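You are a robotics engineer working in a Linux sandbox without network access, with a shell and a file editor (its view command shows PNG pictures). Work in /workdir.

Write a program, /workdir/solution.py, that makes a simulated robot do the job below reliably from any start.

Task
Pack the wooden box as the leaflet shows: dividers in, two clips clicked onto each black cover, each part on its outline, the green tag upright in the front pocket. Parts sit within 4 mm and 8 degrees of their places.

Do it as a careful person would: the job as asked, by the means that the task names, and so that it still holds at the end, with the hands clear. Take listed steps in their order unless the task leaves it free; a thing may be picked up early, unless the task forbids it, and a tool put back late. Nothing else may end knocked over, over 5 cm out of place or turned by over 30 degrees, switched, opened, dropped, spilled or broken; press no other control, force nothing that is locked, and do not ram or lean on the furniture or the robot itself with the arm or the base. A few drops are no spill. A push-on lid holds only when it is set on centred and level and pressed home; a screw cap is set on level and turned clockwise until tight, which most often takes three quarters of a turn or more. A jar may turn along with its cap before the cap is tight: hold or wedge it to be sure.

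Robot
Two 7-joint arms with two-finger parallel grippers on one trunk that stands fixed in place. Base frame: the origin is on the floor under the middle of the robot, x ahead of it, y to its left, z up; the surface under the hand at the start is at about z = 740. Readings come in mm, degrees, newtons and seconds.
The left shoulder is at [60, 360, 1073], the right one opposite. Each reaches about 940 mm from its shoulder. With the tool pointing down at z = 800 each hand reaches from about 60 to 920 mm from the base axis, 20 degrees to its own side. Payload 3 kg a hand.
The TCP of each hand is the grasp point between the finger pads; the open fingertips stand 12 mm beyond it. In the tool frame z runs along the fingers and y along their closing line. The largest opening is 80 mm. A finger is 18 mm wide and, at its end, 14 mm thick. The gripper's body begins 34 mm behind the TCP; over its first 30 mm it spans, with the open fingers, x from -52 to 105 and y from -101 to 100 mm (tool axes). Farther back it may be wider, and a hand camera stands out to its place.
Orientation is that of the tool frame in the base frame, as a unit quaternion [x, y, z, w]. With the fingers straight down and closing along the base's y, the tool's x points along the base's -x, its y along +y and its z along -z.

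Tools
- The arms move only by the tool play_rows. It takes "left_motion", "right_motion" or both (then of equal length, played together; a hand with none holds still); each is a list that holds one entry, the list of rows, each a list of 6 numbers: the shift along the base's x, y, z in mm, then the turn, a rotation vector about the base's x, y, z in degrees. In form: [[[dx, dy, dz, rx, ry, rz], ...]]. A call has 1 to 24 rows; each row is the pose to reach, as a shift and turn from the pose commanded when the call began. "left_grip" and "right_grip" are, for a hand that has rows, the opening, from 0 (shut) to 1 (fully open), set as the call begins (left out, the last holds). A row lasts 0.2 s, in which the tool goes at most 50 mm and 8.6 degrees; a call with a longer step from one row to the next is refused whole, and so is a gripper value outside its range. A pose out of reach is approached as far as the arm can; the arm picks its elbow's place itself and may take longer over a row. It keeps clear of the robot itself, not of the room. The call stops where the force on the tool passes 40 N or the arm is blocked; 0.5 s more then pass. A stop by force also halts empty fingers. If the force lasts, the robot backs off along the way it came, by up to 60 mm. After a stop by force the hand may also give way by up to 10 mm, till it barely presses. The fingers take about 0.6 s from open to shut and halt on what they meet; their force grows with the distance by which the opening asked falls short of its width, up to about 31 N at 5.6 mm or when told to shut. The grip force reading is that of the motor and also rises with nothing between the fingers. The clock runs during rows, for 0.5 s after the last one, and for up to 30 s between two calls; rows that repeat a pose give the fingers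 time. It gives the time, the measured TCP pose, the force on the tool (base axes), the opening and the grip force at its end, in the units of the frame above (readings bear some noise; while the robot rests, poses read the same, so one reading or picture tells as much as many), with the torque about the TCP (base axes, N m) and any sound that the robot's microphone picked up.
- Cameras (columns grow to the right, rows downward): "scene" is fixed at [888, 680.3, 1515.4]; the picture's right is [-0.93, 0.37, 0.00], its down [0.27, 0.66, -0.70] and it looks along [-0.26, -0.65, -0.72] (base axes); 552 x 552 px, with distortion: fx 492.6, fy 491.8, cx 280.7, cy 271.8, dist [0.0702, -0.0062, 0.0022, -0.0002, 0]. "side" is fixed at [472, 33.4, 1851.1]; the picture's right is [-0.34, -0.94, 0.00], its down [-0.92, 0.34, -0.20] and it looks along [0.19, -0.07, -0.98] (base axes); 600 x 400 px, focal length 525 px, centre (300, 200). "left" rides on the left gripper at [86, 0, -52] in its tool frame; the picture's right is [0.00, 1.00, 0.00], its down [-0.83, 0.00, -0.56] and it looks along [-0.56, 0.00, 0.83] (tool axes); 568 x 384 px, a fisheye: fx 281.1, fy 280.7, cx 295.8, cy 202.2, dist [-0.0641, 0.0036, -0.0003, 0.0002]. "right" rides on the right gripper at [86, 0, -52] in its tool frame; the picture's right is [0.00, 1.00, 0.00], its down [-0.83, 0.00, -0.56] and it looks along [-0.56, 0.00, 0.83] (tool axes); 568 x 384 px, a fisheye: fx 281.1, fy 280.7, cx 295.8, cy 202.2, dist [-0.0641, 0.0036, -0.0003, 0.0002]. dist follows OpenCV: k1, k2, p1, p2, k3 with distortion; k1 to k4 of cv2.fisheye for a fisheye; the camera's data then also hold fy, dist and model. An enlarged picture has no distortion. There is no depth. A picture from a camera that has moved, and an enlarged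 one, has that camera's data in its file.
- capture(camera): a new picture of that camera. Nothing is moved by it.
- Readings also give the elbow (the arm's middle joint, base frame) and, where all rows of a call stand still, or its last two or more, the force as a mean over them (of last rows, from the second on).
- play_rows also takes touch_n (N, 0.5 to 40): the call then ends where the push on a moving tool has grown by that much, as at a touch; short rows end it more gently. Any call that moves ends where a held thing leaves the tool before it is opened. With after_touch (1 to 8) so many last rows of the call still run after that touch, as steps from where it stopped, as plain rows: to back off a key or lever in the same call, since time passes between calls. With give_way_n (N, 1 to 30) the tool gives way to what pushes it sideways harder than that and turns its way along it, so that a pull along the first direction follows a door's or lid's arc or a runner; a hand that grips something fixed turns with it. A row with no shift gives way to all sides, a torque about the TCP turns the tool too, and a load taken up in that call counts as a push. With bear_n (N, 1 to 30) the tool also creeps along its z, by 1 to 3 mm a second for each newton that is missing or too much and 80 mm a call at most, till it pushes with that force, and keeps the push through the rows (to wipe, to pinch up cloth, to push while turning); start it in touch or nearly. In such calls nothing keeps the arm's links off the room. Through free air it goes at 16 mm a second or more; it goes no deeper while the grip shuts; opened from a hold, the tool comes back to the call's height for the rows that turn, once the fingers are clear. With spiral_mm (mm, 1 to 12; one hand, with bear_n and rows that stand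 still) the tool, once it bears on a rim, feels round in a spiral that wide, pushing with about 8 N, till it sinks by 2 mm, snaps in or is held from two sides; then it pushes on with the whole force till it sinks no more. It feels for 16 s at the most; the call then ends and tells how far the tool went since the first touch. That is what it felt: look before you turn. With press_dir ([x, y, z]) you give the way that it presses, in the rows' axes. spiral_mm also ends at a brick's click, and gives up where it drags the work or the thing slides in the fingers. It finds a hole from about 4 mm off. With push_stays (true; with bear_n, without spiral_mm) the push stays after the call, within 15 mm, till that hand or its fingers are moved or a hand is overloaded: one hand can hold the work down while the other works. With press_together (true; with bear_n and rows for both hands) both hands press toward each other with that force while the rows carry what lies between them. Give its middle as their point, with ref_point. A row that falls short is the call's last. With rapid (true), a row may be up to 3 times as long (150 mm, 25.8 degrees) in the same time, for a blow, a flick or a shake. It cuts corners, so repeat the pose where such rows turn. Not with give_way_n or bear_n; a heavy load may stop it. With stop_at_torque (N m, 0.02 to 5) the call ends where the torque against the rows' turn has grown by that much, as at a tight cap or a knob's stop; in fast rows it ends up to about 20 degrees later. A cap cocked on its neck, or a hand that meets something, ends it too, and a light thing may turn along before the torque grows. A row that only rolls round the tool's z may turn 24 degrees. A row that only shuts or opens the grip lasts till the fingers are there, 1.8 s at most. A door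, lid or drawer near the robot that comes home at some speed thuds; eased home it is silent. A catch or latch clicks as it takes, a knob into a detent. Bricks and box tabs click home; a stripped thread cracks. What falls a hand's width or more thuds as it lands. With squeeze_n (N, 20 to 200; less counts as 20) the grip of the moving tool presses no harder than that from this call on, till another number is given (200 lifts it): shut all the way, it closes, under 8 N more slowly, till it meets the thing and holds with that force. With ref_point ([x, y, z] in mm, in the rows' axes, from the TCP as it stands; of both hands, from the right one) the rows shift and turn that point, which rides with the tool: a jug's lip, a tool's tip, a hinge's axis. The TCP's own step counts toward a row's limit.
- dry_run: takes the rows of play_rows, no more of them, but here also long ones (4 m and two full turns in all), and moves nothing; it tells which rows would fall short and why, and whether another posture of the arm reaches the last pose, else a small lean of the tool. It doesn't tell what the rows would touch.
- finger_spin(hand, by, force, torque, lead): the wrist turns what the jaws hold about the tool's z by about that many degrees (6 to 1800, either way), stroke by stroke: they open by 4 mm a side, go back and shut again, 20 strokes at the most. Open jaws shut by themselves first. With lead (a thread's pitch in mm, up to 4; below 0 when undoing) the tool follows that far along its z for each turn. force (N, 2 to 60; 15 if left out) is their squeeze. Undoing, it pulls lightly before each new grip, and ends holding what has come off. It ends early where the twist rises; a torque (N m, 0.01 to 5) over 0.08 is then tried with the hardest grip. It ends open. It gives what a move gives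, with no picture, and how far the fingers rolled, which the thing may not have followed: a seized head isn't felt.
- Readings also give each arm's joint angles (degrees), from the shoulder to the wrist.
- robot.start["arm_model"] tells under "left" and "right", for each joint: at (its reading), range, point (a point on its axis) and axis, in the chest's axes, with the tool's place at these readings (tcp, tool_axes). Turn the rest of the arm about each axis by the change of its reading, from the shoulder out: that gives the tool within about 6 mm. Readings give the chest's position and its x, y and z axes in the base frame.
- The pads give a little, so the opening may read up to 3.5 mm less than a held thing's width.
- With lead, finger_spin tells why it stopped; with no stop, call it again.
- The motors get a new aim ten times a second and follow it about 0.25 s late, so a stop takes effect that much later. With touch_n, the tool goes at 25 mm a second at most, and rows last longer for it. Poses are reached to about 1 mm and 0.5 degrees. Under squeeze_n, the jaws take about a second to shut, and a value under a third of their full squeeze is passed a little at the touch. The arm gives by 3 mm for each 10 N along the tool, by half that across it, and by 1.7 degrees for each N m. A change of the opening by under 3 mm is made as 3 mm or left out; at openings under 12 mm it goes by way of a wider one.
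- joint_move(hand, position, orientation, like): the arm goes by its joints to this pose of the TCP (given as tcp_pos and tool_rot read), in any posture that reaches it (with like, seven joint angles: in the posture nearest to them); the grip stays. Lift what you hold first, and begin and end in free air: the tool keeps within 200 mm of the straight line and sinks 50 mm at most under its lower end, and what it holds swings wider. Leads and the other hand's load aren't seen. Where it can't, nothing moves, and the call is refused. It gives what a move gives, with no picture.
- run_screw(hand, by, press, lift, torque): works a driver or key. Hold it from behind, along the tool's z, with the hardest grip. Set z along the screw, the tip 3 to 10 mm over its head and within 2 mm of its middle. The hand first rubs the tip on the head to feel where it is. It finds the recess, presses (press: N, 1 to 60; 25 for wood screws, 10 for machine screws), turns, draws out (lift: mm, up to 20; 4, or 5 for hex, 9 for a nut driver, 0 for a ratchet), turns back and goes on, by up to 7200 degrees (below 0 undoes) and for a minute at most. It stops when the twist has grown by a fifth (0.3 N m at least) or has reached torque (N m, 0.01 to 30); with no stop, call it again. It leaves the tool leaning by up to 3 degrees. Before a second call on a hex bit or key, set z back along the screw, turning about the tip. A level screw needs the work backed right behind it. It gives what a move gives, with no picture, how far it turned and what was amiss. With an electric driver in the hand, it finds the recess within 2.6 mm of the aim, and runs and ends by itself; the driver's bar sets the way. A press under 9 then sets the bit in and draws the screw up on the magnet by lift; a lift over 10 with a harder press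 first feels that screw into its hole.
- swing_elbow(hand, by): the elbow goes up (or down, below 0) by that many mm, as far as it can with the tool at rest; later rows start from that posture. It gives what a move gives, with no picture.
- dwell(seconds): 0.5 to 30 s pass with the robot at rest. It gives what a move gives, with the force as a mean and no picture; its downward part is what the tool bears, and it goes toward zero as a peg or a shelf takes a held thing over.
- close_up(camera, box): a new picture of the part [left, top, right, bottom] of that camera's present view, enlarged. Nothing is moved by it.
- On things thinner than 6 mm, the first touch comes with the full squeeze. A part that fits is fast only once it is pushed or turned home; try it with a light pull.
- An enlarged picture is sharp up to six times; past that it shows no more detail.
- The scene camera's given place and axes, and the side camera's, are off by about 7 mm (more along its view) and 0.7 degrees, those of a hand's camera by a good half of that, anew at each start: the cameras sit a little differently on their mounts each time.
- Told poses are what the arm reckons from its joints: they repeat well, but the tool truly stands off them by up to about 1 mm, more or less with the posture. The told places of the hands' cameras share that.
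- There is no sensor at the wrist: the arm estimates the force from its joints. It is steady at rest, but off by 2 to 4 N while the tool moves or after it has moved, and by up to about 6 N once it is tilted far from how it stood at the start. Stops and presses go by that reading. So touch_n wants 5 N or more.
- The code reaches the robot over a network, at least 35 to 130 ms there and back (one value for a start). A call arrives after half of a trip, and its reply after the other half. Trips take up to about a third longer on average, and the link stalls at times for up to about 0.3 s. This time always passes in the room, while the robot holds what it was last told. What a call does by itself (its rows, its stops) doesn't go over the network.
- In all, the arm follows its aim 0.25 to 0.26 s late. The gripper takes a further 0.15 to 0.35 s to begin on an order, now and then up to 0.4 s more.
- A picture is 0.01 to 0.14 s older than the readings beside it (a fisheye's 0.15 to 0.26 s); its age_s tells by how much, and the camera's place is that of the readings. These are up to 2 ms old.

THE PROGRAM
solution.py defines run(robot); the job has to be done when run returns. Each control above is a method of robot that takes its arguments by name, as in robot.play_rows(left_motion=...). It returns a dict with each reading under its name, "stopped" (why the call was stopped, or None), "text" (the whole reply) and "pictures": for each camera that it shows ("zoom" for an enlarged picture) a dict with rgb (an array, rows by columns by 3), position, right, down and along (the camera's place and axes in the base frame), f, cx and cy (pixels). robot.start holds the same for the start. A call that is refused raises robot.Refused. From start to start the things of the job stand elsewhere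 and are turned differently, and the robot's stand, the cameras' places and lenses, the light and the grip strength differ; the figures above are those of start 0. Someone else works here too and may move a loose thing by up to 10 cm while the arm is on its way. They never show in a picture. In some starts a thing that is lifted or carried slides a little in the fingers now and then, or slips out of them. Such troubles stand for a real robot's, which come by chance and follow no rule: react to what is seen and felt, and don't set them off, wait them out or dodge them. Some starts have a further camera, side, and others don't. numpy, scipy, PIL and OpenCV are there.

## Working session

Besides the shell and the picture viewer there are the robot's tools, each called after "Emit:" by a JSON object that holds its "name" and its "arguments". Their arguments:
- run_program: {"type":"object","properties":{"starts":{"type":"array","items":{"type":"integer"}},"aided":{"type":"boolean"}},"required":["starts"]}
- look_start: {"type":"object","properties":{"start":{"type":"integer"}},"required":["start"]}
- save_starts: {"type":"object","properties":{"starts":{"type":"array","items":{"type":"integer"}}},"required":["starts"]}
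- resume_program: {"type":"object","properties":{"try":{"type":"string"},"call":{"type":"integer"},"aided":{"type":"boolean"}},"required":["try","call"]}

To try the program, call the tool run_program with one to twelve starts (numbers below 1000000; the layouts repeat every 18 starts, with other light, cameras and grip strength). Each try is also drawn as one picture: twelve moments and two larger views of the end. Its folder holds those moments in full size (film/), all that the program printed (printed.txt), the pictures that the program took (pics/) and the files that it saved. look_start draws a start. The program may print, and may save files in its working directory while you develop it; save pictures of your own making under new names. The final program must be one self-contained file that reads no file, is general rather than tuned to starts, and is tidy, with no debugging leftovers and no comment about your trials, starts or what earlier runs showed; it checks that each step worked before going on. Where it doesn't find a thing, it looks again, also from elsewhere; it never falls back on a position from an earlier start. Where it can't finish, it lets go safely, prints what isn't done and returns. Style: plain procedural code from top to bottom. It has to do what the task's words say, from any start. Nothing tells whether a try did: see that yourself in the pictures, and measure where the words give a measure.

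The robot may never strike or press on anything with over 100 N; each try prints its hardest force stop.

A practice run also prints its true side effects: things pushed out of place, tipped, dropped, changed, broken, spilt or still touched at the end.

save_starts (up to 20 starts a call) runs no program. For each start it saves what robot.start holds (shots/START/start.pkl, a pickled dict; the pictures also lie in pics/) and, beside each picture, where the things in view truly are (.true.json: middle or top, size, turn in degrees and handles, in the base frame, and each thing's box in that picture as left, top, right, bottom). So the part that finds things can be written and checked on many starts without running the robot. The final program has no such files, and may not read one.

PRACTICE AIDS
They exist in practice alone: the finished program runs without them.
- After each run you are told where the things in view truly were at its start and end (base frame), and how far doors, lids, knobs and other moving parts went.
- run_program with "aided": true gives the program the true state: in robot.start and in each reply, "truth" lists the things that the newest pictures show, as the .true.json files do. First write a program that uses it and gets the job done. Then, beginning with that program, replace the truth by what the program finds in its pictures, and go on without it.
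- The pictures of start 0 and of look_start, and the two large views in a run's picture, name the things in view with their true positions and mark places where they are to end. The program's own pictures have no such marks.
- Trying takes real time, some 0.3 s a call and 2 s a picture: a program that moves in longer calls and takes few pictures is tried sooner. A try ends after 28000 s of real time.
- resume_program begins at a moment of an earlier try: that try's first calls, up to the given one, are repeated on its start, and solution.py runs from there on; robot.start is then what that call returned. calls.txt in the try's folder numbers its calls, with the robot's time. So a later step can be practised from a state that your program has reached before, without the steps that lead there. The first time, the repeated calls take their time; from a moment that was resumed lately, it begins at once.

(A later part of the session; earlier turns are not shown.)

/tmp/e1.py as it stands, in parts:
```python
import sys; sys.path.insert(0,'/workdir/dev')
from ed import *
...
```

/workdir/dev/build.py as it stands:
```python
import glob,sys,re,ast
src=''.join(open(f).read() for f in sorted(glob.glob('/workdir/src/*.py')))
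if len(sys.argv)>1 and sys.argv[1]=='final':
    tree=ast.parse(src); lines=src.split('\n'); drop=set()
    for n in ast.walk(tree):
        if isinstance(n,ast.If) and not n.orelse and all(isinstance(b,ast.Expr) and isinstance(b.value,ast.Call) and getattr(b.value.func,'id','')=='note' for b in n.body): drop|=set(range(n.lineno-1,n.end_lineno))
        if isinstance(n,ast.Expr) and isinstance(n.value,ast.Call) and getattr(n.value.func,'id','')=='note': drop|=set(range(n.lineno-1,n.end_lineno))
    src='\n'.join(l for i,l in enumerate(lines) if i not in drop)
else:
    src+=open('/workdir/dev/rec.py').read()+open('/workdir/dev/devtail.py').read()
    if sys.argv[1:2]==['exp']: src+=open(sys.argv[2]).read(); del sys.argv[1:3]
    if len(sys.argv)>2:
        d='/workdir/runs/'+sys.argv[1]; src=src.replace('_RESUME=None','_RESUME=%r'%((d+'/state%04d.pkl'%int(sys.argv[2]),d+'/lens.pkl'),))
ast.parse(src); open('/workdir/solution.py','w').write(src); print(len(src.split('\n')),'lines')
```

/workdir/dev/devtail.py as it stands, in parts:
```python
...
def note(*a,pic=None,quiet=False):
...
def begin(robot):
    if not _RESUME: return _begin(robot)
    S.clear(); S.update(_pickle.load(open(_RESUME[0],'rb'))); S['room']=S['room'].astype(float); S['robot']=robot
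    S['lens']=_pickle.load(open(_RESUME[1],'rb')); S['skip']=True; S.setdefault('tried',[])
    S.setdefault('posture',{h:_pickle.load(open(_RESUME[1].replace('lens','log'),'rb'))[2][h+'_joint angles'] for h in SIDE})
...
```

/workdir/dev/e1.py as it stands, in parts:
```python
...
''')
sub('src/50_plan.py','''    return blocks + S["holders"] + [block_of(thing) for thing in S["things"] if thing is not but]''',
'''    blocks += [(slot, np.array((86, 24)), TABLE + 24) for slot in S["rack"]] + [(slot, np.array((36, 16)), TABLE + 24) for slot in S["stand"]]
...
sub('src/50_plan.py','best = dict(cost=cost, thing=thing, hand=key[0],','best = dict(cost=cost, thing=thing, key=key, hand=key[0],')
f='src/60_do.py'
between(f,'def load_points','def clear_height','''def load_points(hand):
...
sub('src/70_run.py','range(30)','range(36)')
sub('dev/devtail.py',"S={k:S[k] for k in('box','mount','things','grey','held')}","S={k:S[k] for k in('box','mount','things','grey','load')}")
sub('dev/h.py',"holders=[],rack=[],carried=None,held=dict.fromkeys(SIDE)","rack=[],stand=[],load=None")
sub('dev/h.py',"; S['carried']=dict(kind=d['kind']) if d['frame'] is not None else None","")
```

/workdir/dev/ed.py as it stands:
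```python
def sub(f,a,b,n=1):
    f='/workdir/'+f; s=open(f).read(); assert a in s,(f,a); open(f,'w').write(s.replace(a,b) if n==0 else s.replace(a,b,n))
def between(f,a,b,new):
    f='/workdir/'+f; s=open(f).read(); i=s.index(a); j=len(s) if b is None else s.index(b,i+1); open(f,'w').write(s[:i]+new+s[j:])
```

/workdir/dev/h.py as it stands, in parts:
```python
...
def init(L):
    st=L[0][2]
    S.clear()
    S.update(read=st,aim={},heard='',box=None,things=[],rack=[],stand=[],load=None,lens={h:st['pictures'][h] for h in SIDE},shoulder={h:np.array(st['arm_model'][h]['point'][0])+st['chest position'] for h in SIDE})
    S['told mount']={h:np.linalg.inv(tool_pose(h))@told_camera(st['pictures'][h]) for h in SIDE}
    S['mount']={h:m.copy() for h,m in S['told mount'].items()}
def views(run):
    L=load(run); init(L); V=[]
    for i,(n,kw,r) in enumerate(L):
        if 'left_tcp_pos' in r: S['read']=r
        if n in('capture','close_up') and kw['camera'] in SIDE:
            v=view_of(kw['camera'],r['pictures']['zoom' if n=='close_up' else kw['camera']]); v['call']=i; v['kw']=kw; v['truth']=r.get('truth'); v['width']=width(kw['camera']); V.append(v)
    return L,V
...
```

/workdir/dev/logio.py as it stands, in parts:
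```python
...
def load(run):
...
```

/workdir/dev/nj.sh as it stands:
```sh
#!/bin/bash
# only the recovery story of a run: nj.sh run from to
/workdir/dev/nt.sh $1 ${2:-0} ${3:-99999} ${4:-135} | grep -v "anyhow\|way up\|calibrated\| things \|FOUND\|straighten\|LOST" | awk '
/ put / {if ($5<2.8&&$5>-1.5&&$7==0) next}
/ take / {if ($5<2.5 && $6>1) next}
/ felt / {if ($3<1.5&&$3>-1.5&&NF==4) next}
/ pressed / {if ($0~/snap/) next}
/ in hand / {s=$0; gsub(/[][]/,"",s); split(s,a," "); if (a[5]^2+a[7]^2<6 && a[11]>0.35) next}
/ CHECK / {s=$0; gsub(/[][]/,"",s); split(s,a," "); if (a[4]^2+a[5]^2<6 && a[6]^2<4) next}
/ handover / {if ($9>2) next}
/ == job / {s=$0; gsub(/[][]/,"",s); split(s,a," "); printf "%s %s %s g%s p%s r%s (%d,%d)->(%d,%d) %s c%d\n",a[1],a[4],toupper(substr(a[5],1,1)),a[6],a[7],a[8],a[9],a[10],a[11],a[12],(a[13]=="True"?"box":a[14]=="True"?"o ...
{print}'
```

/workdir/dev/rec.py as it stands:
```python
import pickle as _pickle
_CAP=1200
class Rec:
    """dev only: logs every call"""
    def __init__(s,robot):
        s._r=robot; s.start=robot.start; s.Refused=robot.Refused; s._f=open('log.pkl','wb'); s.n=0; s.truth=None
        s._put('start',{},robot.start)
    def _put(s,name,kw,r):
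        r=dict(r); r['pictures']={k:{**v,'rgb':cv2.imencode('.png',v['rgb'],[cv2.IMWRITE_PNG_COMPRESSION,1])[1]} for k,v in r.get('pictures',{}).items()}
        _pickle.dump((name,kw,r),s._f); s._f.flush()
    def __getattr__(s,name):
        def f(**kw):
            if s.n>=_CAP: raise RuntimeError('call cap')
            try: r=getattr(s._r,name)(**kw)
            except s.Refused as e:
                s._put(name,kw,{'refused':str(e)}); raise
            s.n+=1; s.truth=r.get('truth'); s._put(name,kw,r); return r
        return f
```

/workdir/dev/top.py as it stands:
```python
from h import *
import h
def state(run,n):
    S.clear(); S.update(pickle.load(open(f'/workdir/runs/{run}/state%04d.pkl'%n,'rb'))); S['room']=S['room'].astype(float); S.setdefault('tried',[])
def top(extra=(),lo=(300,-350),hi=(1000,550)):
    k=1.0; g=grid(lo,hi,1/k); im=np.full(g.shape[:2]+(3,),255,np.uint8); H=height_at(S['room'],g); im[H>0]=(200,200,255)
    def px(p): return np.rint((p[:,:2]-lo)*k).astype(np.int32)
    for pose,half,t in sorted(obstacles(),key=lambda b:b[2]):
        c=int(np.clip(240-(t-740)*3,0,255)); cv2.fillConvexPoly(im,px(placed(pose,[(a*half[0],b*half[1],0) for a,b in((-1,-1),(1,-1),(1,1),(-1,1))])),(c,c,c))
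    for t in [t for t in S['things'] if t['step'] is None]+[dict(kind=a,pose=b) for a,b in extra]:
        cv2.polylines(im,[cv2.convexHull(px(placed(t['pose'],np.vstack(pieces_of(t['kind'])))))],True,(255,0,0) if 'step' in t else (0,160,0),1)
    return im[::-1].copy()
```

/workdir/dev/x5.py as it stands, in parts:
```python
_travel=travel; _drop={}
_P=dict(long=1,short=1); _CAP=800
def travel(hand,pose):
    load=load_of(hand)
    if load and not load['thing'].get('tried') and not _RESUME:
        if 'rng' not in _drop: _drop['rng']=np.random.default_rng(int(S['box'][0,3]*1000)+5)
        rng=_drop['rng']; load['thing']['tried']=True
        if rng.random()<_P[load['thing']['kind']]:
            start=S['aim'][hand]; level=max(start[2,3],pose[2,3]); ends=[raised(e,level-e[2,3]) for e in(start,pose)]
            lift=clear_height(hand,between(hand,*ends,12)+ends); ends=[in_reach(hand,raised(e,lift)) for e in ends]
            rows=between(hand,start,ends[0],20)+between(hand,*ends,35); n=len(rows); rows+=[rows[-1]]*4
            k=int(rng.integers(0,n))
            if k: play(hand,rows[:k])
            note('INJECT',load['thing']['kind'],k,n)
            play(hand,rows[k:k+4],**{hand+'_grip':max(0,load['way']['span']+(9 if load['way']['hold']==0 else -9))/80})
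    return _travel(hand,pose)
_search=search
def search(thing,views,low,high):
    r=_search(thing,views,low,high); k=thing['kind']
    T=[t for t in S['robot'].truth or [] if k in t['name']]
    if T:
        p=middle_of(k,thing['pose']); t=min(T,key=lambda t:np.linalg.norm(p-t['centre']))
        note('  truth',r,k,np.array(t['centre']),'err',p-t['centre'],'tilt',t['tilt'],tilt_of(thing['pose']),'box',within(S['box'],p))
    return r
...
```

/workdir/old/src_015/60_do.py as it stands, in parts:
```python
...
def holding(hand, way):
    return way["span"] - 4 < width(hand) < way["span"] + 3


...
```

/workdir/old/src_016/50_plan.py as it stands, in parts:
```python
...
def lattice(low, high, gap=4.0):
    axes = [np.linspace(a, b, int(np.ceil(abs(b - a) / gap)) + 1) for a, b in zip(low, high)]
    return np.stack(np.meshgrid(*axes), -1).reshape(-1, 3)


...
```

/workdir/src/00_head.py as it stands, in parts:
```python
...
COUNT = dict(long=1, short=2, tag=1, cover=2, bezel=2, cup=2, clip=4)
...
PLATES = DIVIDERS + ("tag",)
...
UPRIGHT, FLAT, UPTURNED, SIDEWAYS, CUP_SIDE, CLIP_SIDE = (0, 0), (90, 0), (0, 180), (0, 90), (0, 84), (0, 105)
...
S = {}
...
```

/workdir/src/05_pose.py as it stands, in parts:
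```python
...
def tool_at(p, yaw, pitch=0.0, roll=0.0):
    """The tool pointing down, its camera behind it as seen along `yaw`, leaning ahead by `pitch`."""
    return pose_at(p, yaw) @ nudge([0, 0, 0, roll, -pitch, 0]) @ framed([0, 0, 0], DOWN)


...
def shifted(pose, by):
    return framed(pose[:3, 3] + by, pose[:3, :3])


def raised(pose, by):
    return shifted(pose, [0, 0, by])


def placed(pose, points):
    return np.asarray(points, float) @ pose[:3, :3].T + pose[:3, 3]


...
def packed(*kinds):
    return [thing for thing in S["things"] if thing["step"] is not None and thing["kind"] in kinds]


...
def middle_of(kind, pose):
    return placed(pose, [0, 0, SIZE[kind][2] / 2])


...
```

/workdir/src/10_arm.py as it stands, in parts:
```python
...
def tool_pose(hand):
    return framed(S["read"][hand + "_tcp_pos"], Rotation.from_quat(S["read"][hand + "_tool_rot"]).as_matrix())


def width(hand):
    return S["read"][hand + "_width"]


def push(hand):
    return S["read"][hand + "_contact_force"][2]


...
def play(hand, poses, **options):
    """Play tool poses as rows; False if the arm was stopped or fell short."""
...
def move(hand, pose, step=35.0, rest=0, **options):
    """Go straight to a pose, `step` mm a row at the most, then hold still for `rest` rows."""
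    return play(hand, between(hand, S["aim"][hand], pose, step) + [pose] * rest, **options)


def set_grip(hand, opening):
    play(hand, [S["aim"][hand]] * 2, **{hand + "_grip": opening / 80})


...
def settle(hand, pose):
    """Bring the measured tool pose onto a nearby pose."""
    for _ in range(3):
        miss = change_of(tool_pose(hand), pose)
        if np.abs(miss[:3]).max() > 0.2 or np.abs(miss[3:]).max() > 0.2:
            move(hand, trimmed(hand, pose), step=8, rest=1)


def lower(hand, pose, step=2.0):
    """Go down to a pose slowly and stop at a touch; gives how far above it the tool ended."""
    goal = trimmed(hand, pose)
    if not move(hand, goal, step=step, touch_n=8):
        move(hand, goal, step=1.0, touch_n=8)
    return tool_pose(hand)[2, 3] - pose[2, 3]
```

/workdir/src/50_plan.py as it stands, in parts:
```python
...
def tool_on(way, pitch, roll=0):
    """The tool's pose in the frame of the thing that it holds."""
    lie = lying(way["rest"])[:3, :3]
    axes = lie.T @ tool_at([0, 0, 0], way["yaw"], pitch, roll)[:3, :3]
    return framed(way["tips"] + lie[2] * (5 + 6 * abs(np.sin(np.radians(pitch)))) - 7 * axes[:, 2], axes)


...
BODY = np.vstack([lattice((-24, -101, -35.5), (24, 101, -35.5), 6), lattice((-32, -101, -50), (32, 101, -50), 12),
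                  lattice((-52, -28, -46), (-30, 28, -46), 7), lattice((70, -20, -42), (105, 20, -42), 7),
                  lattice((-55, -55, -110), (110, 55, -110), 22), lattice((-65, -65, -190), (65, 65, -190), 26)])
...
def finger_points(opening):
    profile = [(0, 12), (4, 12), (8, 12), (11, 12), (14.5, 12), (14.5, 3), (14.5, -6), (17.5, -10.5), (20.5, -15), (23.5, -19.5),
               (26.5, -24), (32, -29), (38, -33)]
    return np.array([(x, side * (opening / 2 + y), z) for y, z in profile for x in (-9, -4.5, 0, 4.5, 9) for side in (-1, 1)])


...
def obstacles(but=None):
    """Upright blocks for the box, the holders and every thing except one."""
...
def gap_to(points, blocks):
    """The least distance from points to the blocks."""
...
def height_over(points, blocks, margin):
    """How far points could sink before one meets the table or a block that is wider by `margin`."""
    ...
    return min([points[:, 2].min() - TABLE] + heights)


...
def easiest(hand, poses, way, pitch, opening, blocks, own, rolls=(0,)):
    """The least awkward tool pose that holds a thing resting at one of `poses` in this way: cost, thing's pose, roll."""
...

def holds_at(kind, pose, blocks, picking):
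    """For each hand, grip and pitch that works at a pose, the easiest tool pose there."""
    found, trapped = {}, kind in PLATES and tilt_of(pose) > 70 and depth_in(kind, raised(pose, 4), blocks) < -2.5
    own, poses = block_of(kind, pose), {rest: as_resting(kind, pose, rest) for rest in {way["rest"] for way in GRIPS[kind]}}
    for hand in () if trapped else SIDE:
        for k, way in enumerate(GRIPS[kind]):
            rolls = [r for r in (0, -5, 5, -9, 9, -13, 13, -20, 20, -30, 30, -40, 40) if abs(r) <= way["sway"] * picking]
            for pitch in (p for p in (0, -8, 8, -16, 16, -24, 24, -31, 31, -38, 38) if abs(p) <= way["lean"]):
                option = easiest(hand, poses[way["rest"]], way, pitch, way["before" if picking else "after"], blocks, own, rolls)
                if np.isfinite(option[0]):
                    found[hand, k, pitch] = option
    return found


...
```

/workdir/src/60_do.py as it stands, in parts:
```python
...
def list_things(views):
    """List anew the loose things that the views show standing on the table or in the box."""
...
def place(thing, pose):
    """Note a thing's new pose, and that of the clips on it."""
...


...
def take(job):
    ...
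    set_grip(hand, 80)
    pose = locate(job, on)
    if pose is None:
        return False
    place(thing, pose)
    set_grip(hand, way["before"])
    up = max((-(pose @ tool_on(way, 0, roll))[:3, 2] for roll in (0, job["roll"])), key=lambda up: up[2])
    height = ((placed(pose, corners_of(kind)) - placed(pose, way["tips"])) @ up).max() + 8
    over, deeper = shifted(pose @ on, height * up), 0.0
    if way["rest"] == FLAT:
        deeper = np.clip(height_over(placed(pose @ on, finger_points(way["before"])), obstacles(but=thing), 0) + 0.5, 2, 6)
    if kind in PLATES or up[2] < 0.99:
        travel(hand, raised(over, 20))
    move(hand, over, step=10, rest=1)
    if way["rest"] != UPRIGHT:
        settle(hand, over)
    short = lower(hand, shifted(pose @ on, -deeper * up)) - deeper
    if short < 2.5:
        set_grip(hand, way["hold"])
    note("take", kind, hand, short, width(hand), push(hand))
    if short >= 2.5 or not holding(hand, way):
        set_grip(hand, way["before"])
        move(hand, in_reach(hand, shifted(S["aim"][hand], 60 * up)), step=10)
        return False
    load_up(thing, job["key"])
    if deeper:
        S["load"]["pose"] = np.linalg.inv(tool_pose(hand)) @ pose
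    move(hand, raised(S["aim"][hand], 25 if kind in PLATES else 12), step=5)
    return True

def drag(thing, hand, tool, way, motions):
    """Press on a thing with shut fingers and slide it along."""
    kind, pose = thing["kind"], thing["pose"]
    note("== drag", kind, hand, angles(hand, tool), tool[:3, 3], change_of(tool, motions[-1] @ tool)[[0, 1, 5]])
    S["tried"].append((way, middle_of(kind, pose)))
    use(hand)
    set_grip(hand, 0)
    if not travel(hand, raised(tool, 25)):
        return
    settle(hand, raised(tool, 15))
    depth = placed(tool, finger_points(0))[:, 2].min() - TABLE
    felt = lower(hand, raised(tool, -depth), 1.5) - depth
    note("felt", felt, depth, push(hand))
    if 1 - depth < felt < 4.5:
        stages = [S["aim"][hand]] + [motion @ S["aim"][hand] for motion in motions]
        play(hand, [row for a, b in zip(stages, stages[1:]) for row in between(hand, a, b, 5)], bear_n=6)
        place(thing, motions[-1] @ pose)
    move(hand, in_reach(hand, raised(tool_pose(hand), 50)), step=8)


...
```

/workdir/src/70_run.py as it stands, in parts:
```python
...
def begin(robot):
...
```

```bash
cd /workdir && sed -i "s/sub('\([0-9]\)/sub('src\/\1/" /tmp/e1.py && python /tmp/e1.py && cat > /tmp/e2.py <<'E'
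import sys; sys.path.insert(0,'/workdir/dev')
from ed import *
sub('src/50_plan.py','''                option = easiest(hand, poses[way["rest"]], way, pitch, way["before" if picking else "after"], blocks, own, rolls)
                if np.isfinite(option[0]):
''','''                option = easiest(hand, poses[way["rest"]], way, pitch, way["before" if picking else "after"], blocks, own, rolls)
                if np.isfinite(option[0]) and not (picking and pinches(way, option[1] @ tool_on(way, pitch, option[2]), blocks)):
''')
sub('src/50_plan.py','''def holds_at(''','''def pinches(way, tool, blocks):
    """Whether something else would come between the fingers as they shut."""
    tips = lattice((-7, way["span"] / 2 + 2, 11), (7, way["before"] / 2, 11), 3)
    return way["before"] > way["span"] + 4 and gap_to(placed(tool, np.vstack([tips, tips * [1, -1, 1]])), blocks) < 0


def holds_at(''')
sub('src/60_do.py','''    over, deeper = shifted(pose @ on, height * up), 0.0
    if way["rest"] == FLAT:
        deeper = np.clip(height_over(placed(pose @ on, finger_points(way["before"])), obstacles(but=thing), 0) + 0.5, 2, 6)
    if kind in PLATES or up[2] < 0.99:
        travel(hand, raised(over, 20))
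    move(hand, over, step=10, rest=1)
    if way["rest"] != UPRIGHT:
        settle(hand, over)
    short = lower(hand, shifted(pose @ on, -deeper * up)) - deeper
    if short < 2.5:
        set_grip(hand, way["hold"])
    note("take", kind, hand, short, width(hand), push(hand))
    if short >= 2.5 or not holding(hand, way):
''','''    fingers, blocks = placed(pose @ on, finger_points(way["before"])), obstacles(but=thing)
    over = shifted(pose @ on, max(height, 6 - height_over(fingers, blocks, 6)) * up)
    deeper = np.clip(height_over(fingers, blocks, 0) + 0.5, 2, 6) if way["rest"] == FLAT else 0
    if kind in PLATES or up[2] < 0.99:
        travel(hand, raised(over, 20))
    short = np.inf
    if move(hand, over, step=10, rest=1):
        if way["rest"] != UPRIGHT:
            settle(hand, over)
        short = lower(hand, shifted(pose @ on, -deeper * up)) - deeper
    if short < 2.5:
        set_grip(hand, way["hold"])
        if abs(width(hand) - way["hold"]) < 1:
            S["empty"].append(middle_of(kind, pose))
    note("take", kind, hand, short, width(hand), push(hand))
    if short >= 2.5 or not holding(hand, way):
''')
sub('src/60_do.py','''    if 1 - depth < felt < 4.5:
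        stages = [S["aim"][hand]] + [motion @ S["aim"][hand] for motion in motions]
        play(hand, [row for a, b in zip(stages, stages[1:]) for row in between(hand, a, b, 5)], bear_n=6)
        place(thing, motions[-1] @ pose)
''','''    pressed, blocks = S["aim"][hand], obstacles(but=thing)
    stages = [pressed] + list(itertools.takewhile(lambda stage: gap_to(placed(stage, np.vstack([BODY, finger_points(0)])), blocks) > -1,
                                                  (motion @ pressed for motion in motions)))
    if 1 - depth < felt < 4.5:
        play(hand, [row for a, b in zip(stages, stages[1:]) for row in between(hand, a, b, 5)], bear_n=6, touch_n=20)
        place(thing, shifted(pose, (tool_pose(hand) - pressed)[:3, 3] / 2))
''')
sub('dev/devtail.py',"S.setdefault('tried',[])","S.setdefault('tried',[]); S.setdefault('empty',[])")
sub('dev/top.py',"S.setdefault('tried',[])","S.setdefault('tried',[]); S.setdefault('empty',[])")
sub('dev/h.py',"S.update(read=st,","S.update(tried=[],empty=[],read=st,")
sub('dev/x5.py',"def search(thing,views,low,high):\n    r=_search(thing,views,low,high)","def search(thing,views,low,high,best):\n    r=_search(thing,views,low,high,best)")
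E
python /tmp/e2.py; grep -n "search" dev/x3.py dev/t10.py dev/t13.py; ls runs/024_start5/state* runs/024_start10/state* | xargs -n1 basename | tr '\n' ' '; sh dev/nj.sh 024_start5 270 340;  sh dev/nj.sh 024_start10 130 180; sh dev/nj.sh 024_start10 350 400
```

```text
dev/x3.py:18:_search=search
dev/x3.py:19:def search(thing,views,low,high):
dev/x3.py:20:    r=_search(thing,views,low,high); k=thing['kind']
state0047.pkl state0082.pkl state0108.pkl state0139.pkl state0192.pkl state0250.pkl state0305.pkl state0356.pkl state0410.pkl state0438.pkl state0472.pkl state0508.pkl state0552.pkl state0580.pkl state0608.pkl state0652.pkl state0679.pkl state0046.pkl state0082.pkl state0124.pkl state0150.pkl state0179.pkl state0209.pkl state0235.pkl state0283.pkl state0309.pkl state0355.pkl state0401.pkl state0447.pkl state0502.pkl state0556.pkl state0604.pkl state0657.pkl state0705.pkl state0758.pkl state0800.pkl #283   truth True short [650.0 468.0 746.0] err [-13.0 4.1 2.0] tilt 95 90.00 box [-379.7 -78.2 -2.0]
#283 == drag short left [-1.6 -0.0 0.0] [569.9 480.5 762.0] [-75.1 -270.6 10.5]
#290 felt -3.00 10.00 0.70
#291 stop left stopped in row 6 (left hand): the force on the tool passed its limit at 40 N (the readings are from after the stop); the
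#309   truth True short [680.0 135.0 773.0] err [-15.6 -52.6 25.8] tilt 0 7.13 box [5.4 -8.7 48.8]
#309 short L g0 p0 r0 (667,82)->(668,39) box c9
#316 take short left 0.09 0.00 -0.20
#139   truth True short [705.0 137.0 763.0] err [0.4 0.3 0.0] tilt 0 0.00 box [-175.9 -14.5 13.0]
#139 short L g0 p0 r0 (694,224)->(721,9) box c5
#149 INJECT short 4 11
#356   truth True short [705.0 136.0 762.0] err [-0.9 -6.6 1.0] tilt 20 0.00 box [-168.4 -16.2 13.0]
#356 == drag short left [-89.2 -0.0 0.0] [805.0 147.3 798.0] [-217.2 18.1 -6.0]
#370 felt -37.70 46.00 0.30
#371 stop left stopped in row 12 (left hand): the force on the tool passed its limit at 48 N (the readings are from after the stop); th
#372 stop left stopped in row 3 (left hand): the force on the tool passed its limit at 40 N (the readings are from after the stop); the
```

```bash
cd /workdir && sed -i 's/def search(thing,views,low,high):/def search(thing,views,low,high,best):/; s/_search(thing,views,low,high)/_search(thing,views,low,high,best)/' dev/x3.py && cat > dev/x6.py <<'E'

def _run(robot):
    begin(robot)
    hand='left'; set_grip(hand,0)
    move(hand,tool_at([700,300,900],0)); move(hand,tool_at([560,120,900],0)); 
    print(S['read']['text'][:300])
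    move(hand,tool_at([520,180,900],0)); move(hand,tool_at([560,195,775],0),step=10); lower(hand,tool_at([560,195,745],0))
    p=S['aim'][hand]
    play(hand,between(hand,p,shifted(p,[100,0,0]),5),bear_n=6,touch_n=20)
    print(S['read']['text'][:900])
    move(hand,raised(tool_pose(hand),100),step=10)
E
python dev/build.py exp dev/x6.py; python - <<'E'
import json,glob
for s in (0,1,2,3):
    T={}
    for f in glob.glob(f'/workdir/shots/{s}/pics/*.true.json'):
        for t in json.load(open(f))['things']: T[(t['name'],tuple(t['centre']))]=t
    print(s,[(k[0][-7:],k[1][:2]) for k in T if 'clip' in k[0] or 'long' in k[0] or 'box' in k[0]])
E
```

```text
2160 lines
0 [('set box', (710.0, -9.0)), ('divider', (695.0, 230.0)), ('er clip', (473.0, 286.0)), ('er clip', (645.0, 444.0)), ('er clip', (665.0, 386.0)), ('er clip', (727.0, 401.0))]
1 [('set box', (612.0, 18.0)), ('divider', (695.0, 230.0)), ('er clip', (461.0, 294.0)), ('er clip', (536.0, 381.0)), ('er clip', (666.0, 391.0)), ('er clip', (706.0, 435.0))]
2 [('set box', (657.0, 57.0)), ('divider', (695.0, 230.0)), ('er clip', (467.0, 342.0)), ('er clip', (561.0, 395.0)), ('er clip', (603.0, 416.0)), ('er clip', (671.0, 422.0))]
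3 [('set box', (734.0, -43.0)), ('divider', (745.0, 180.0)), ('er clip', (700.0, 398.0)), ('er clip', (549.0, 363.0)), ('er clip', (659.0, 363.0)), ('er clip', (745.0, 333.0))]
```

```bash
cd /workdir && cat > dev/x6.py <<'E'

def _run(robot):
    begin(robot)
    hand='left'; set_grip(hand,0)
    move(hand,tool_at([700,180,900],90)); move(hand,tool_at([700,180,775],90),step=10); lower(hand,tool_at([700,180,745],90))
    p=S['aim'][hand]
    play(hand,between(hand,p,shifted(p,[0,40,0]),5),bear_n=6,touch_n=20)
    print(S['read']['text'][:900])
    move(hand,raised(tool_pose(hand),100),step=10)
E
python dev/build.py exp dev/x6.py
```

```text
2158 lines
```

Emit:
{"name": "run_program", "arguments": {"starts": [0], "aided": true}}

```text
start 0: the program ran to its end; ended at 18 s after 7 calls; force stops 1, the hardest at 40 N; side effects: none; picture: runs/025_start0/film.png
truly, at the start (base frame, mm): wooden set box middle [710.0, -9.0, 769.0], turned -93.0 degrees; long divider middle [695.0, 230.0, 769.0], turned 0.0 degrees; short divider middle [695.0, 320.0, 769.0], turned 0.0 degrees; short divider middle [695.0, 275.0, 769.0], turned 0.0 degrees; black trim cover middle [482.0, -122.0, 747.0], turned -90.0 degrees; grey pull cup middle [470.0, -296.0, 755.0], turned -59.0 degrees; silver switch bezel middle [611.0, -426.0, 748.0], turned -13.0 degrees; black trim cover middle [715.0, -237.0, 747.0], turned -71.0 degrees; grey pull cup middle [871.0, -305.0, 755.0], turned 40.0 degrees; silver switch bezel middle [737.0, -361.0, 748.0], turned 96.0 degrees; green lot tag middle [785.0, 405.0, 778.0], turned -90.0 degrees; white cover clip middle [473.0, 286.0, 752.0], turned -77.0 degrees; white cover clip middle [645.0, 444.0, 752.0],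 turned -63.0 degrees; white cover clip middle [665.0, 386.0, 752.0], turned -92.0 degrees; white cover clip middle [727.0, 401.0, 752.0], turned 171.0 degrees
truly, at the end (base frame, mm): wooden set box middle [710.0, -9.0, 769.0], turned -93.0 degrees; long divider middle [695.0, 230.0, 769.0], turned 0.0 degrees; short divider middle [695.0, 320.0, 769.0], turned 0.0 degrees; short divider middle [695.0, 275.0, 769.0], turned 0.0 degrees; black trim cover middle [482.0, -122.0, 747.0], turned -90.0 degrees; grey pull cup middle [470.0, -296.0, 755.0], turned -59.0 degrees; silver switch bezel middle [611.0, -426.0, 748.0], turned -13.0 degrees; black trim cover middle [715.0, -237.0, 747.0], turned -71.0 degrees; grey pull cup middle [871.0, -305.0, 755.0], turned 40.0 degrees; silver switch bezel middle [737.0, -361.0, 748.0], turned 96.0 degrees; green lot tag middle [785.0, 405.0, 778.0], turned -90.0 degrees; white cover clip middle [473.0, 286.0, 752.0], turned -77.0 degrees; white cover clip middle [645.0, 444.0, 752.0], turned -63.0 degrees; white cover clip middle [665.0, 386.0, 752.0], turned -92.0 degrees; white cover clip middle [727.0, 401.0, 752.0], turned 171.0 degrees; leaflet middle [1015.0, -23.0, 873.0], turned -93.0 degrees
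clock: 15.3
left_tcp_pos: [700.0, 185.8, 752.1]
left_tool_rot: [0.707, -0.707, 0.0, 0.001]
left_contact_force: [-0.3, -0.3, 1.2]
left_torque: [0.2, -0.14, -0.21]
left_width: 0.0
left_gripper_force: 22.9
left_joint angles: [16.0, 47.3, -0.8, 97.8, 1.2, 35.0, 104.4]
left_elbow: [336.9, 281.9, 1226.8]
right_tcp_pos: [519.2, -261.5, 1020.9]
right_tool_rot: [0.0, 1.0, 0.0, 0.0]
right_contact_force: [-0.2, -1.8, -0.3]
right_torque: [0.28, 0.01, 0.2]
right_width: 80.1
right_gripper_force: 0.1
right_joint angles: [6.4, -9.8, 5.6, 137.6, 1.2, 52.1, 11.2]
right_elbow: [85.9, -349.1, 1398.1]
left joints allow a turn about the tool's z of: [350.0, -40.0]
chest position: [0.1, 0.0, 1073.1]
chest axes: [[1.0, 0.0, 0.0], [0.0, 1.0, 0.0], [0.0, 0.0, 1.0]]
stops so far: 1, the hardest at 40 N
stopped in row 4 (left hand): the force on the tool passed its limit at 40 N (the readings are from after the sto
```

```bash
cd /workdir && sed -i 's/bear_n=6, touch_n=20)/bear_n=6)/' src/60_do.py && python - <<'E'
import sys; sys.path.insert(0,'/workdir/dev')
from ed import *
sub('dev/x5.py',"        if rng.random()<_P[load['thing']['kind']]:\n","        if load['thing']['kind']=='long' or (not _drop.get('short') and (len(packed('short')) or rng.random()<0.5)):\n            _drop[load['thing']['kind']]=1\n")
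sub('dev/x5.py','_CAP=800','_CAP=600')
E
cat > dev/t21.py <<'E'
from top import *
for run in sys.argv[1:]:
    L,V=views(run); n=min(int(f[-8:-4]) for f in glob.glob(f'/workdir/runs/{run}/state*')); state(run,n)
    V=[v for v in V if v['call']<n and v['kw'].get('box') is None][:12]
    S['things']=[]
    for k in COUNT:
        if k not in PLATES: COUNT[k]=0
    list_things(V); print(run,[(t['kind'],t['pose'][:2,3].round(1).tolist()) for t in S['things']])
E
cd dev; time python t21.py 024_start1 024_start7 024_start10 024_start2 022_start151; cd ..; python dev/build.py exp dev/x5.py
```

```text
024_start1 [('long', [694.9, 230.2]), ('short', [694.8, 275.3]), ('short', [694.5, 320.2]), ('tag', [784.2, 405.7])]
024_start7 [('long', [694.7, 230.2]), ('short', [695.1, 275.1]), ('short', [694.7, 320.0]), ('tag', [783.9, 405.4])]
024_start10 [('long', [694.5, 179.9]), ('short', [694.6, 270.0]), ('short', [695.0, 224.9]), ('tag', [784.1, 355.3])]
024_start2 [('long', [694.7, 230.2]), ('short', [694.4, 320.0]), ('short', [694.6, 275.1]), ('tag', [784.0, 405.7])]
022_start151 [('long', [694.7, 230.1]), ('short', [694.5, 275.0]), ('short', [694.2, 319.8]), ('tag', [784.2, 405.5])]
2182 lines
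real	1m2.081s
user	1m6.572s
sys	0m1.944s
```

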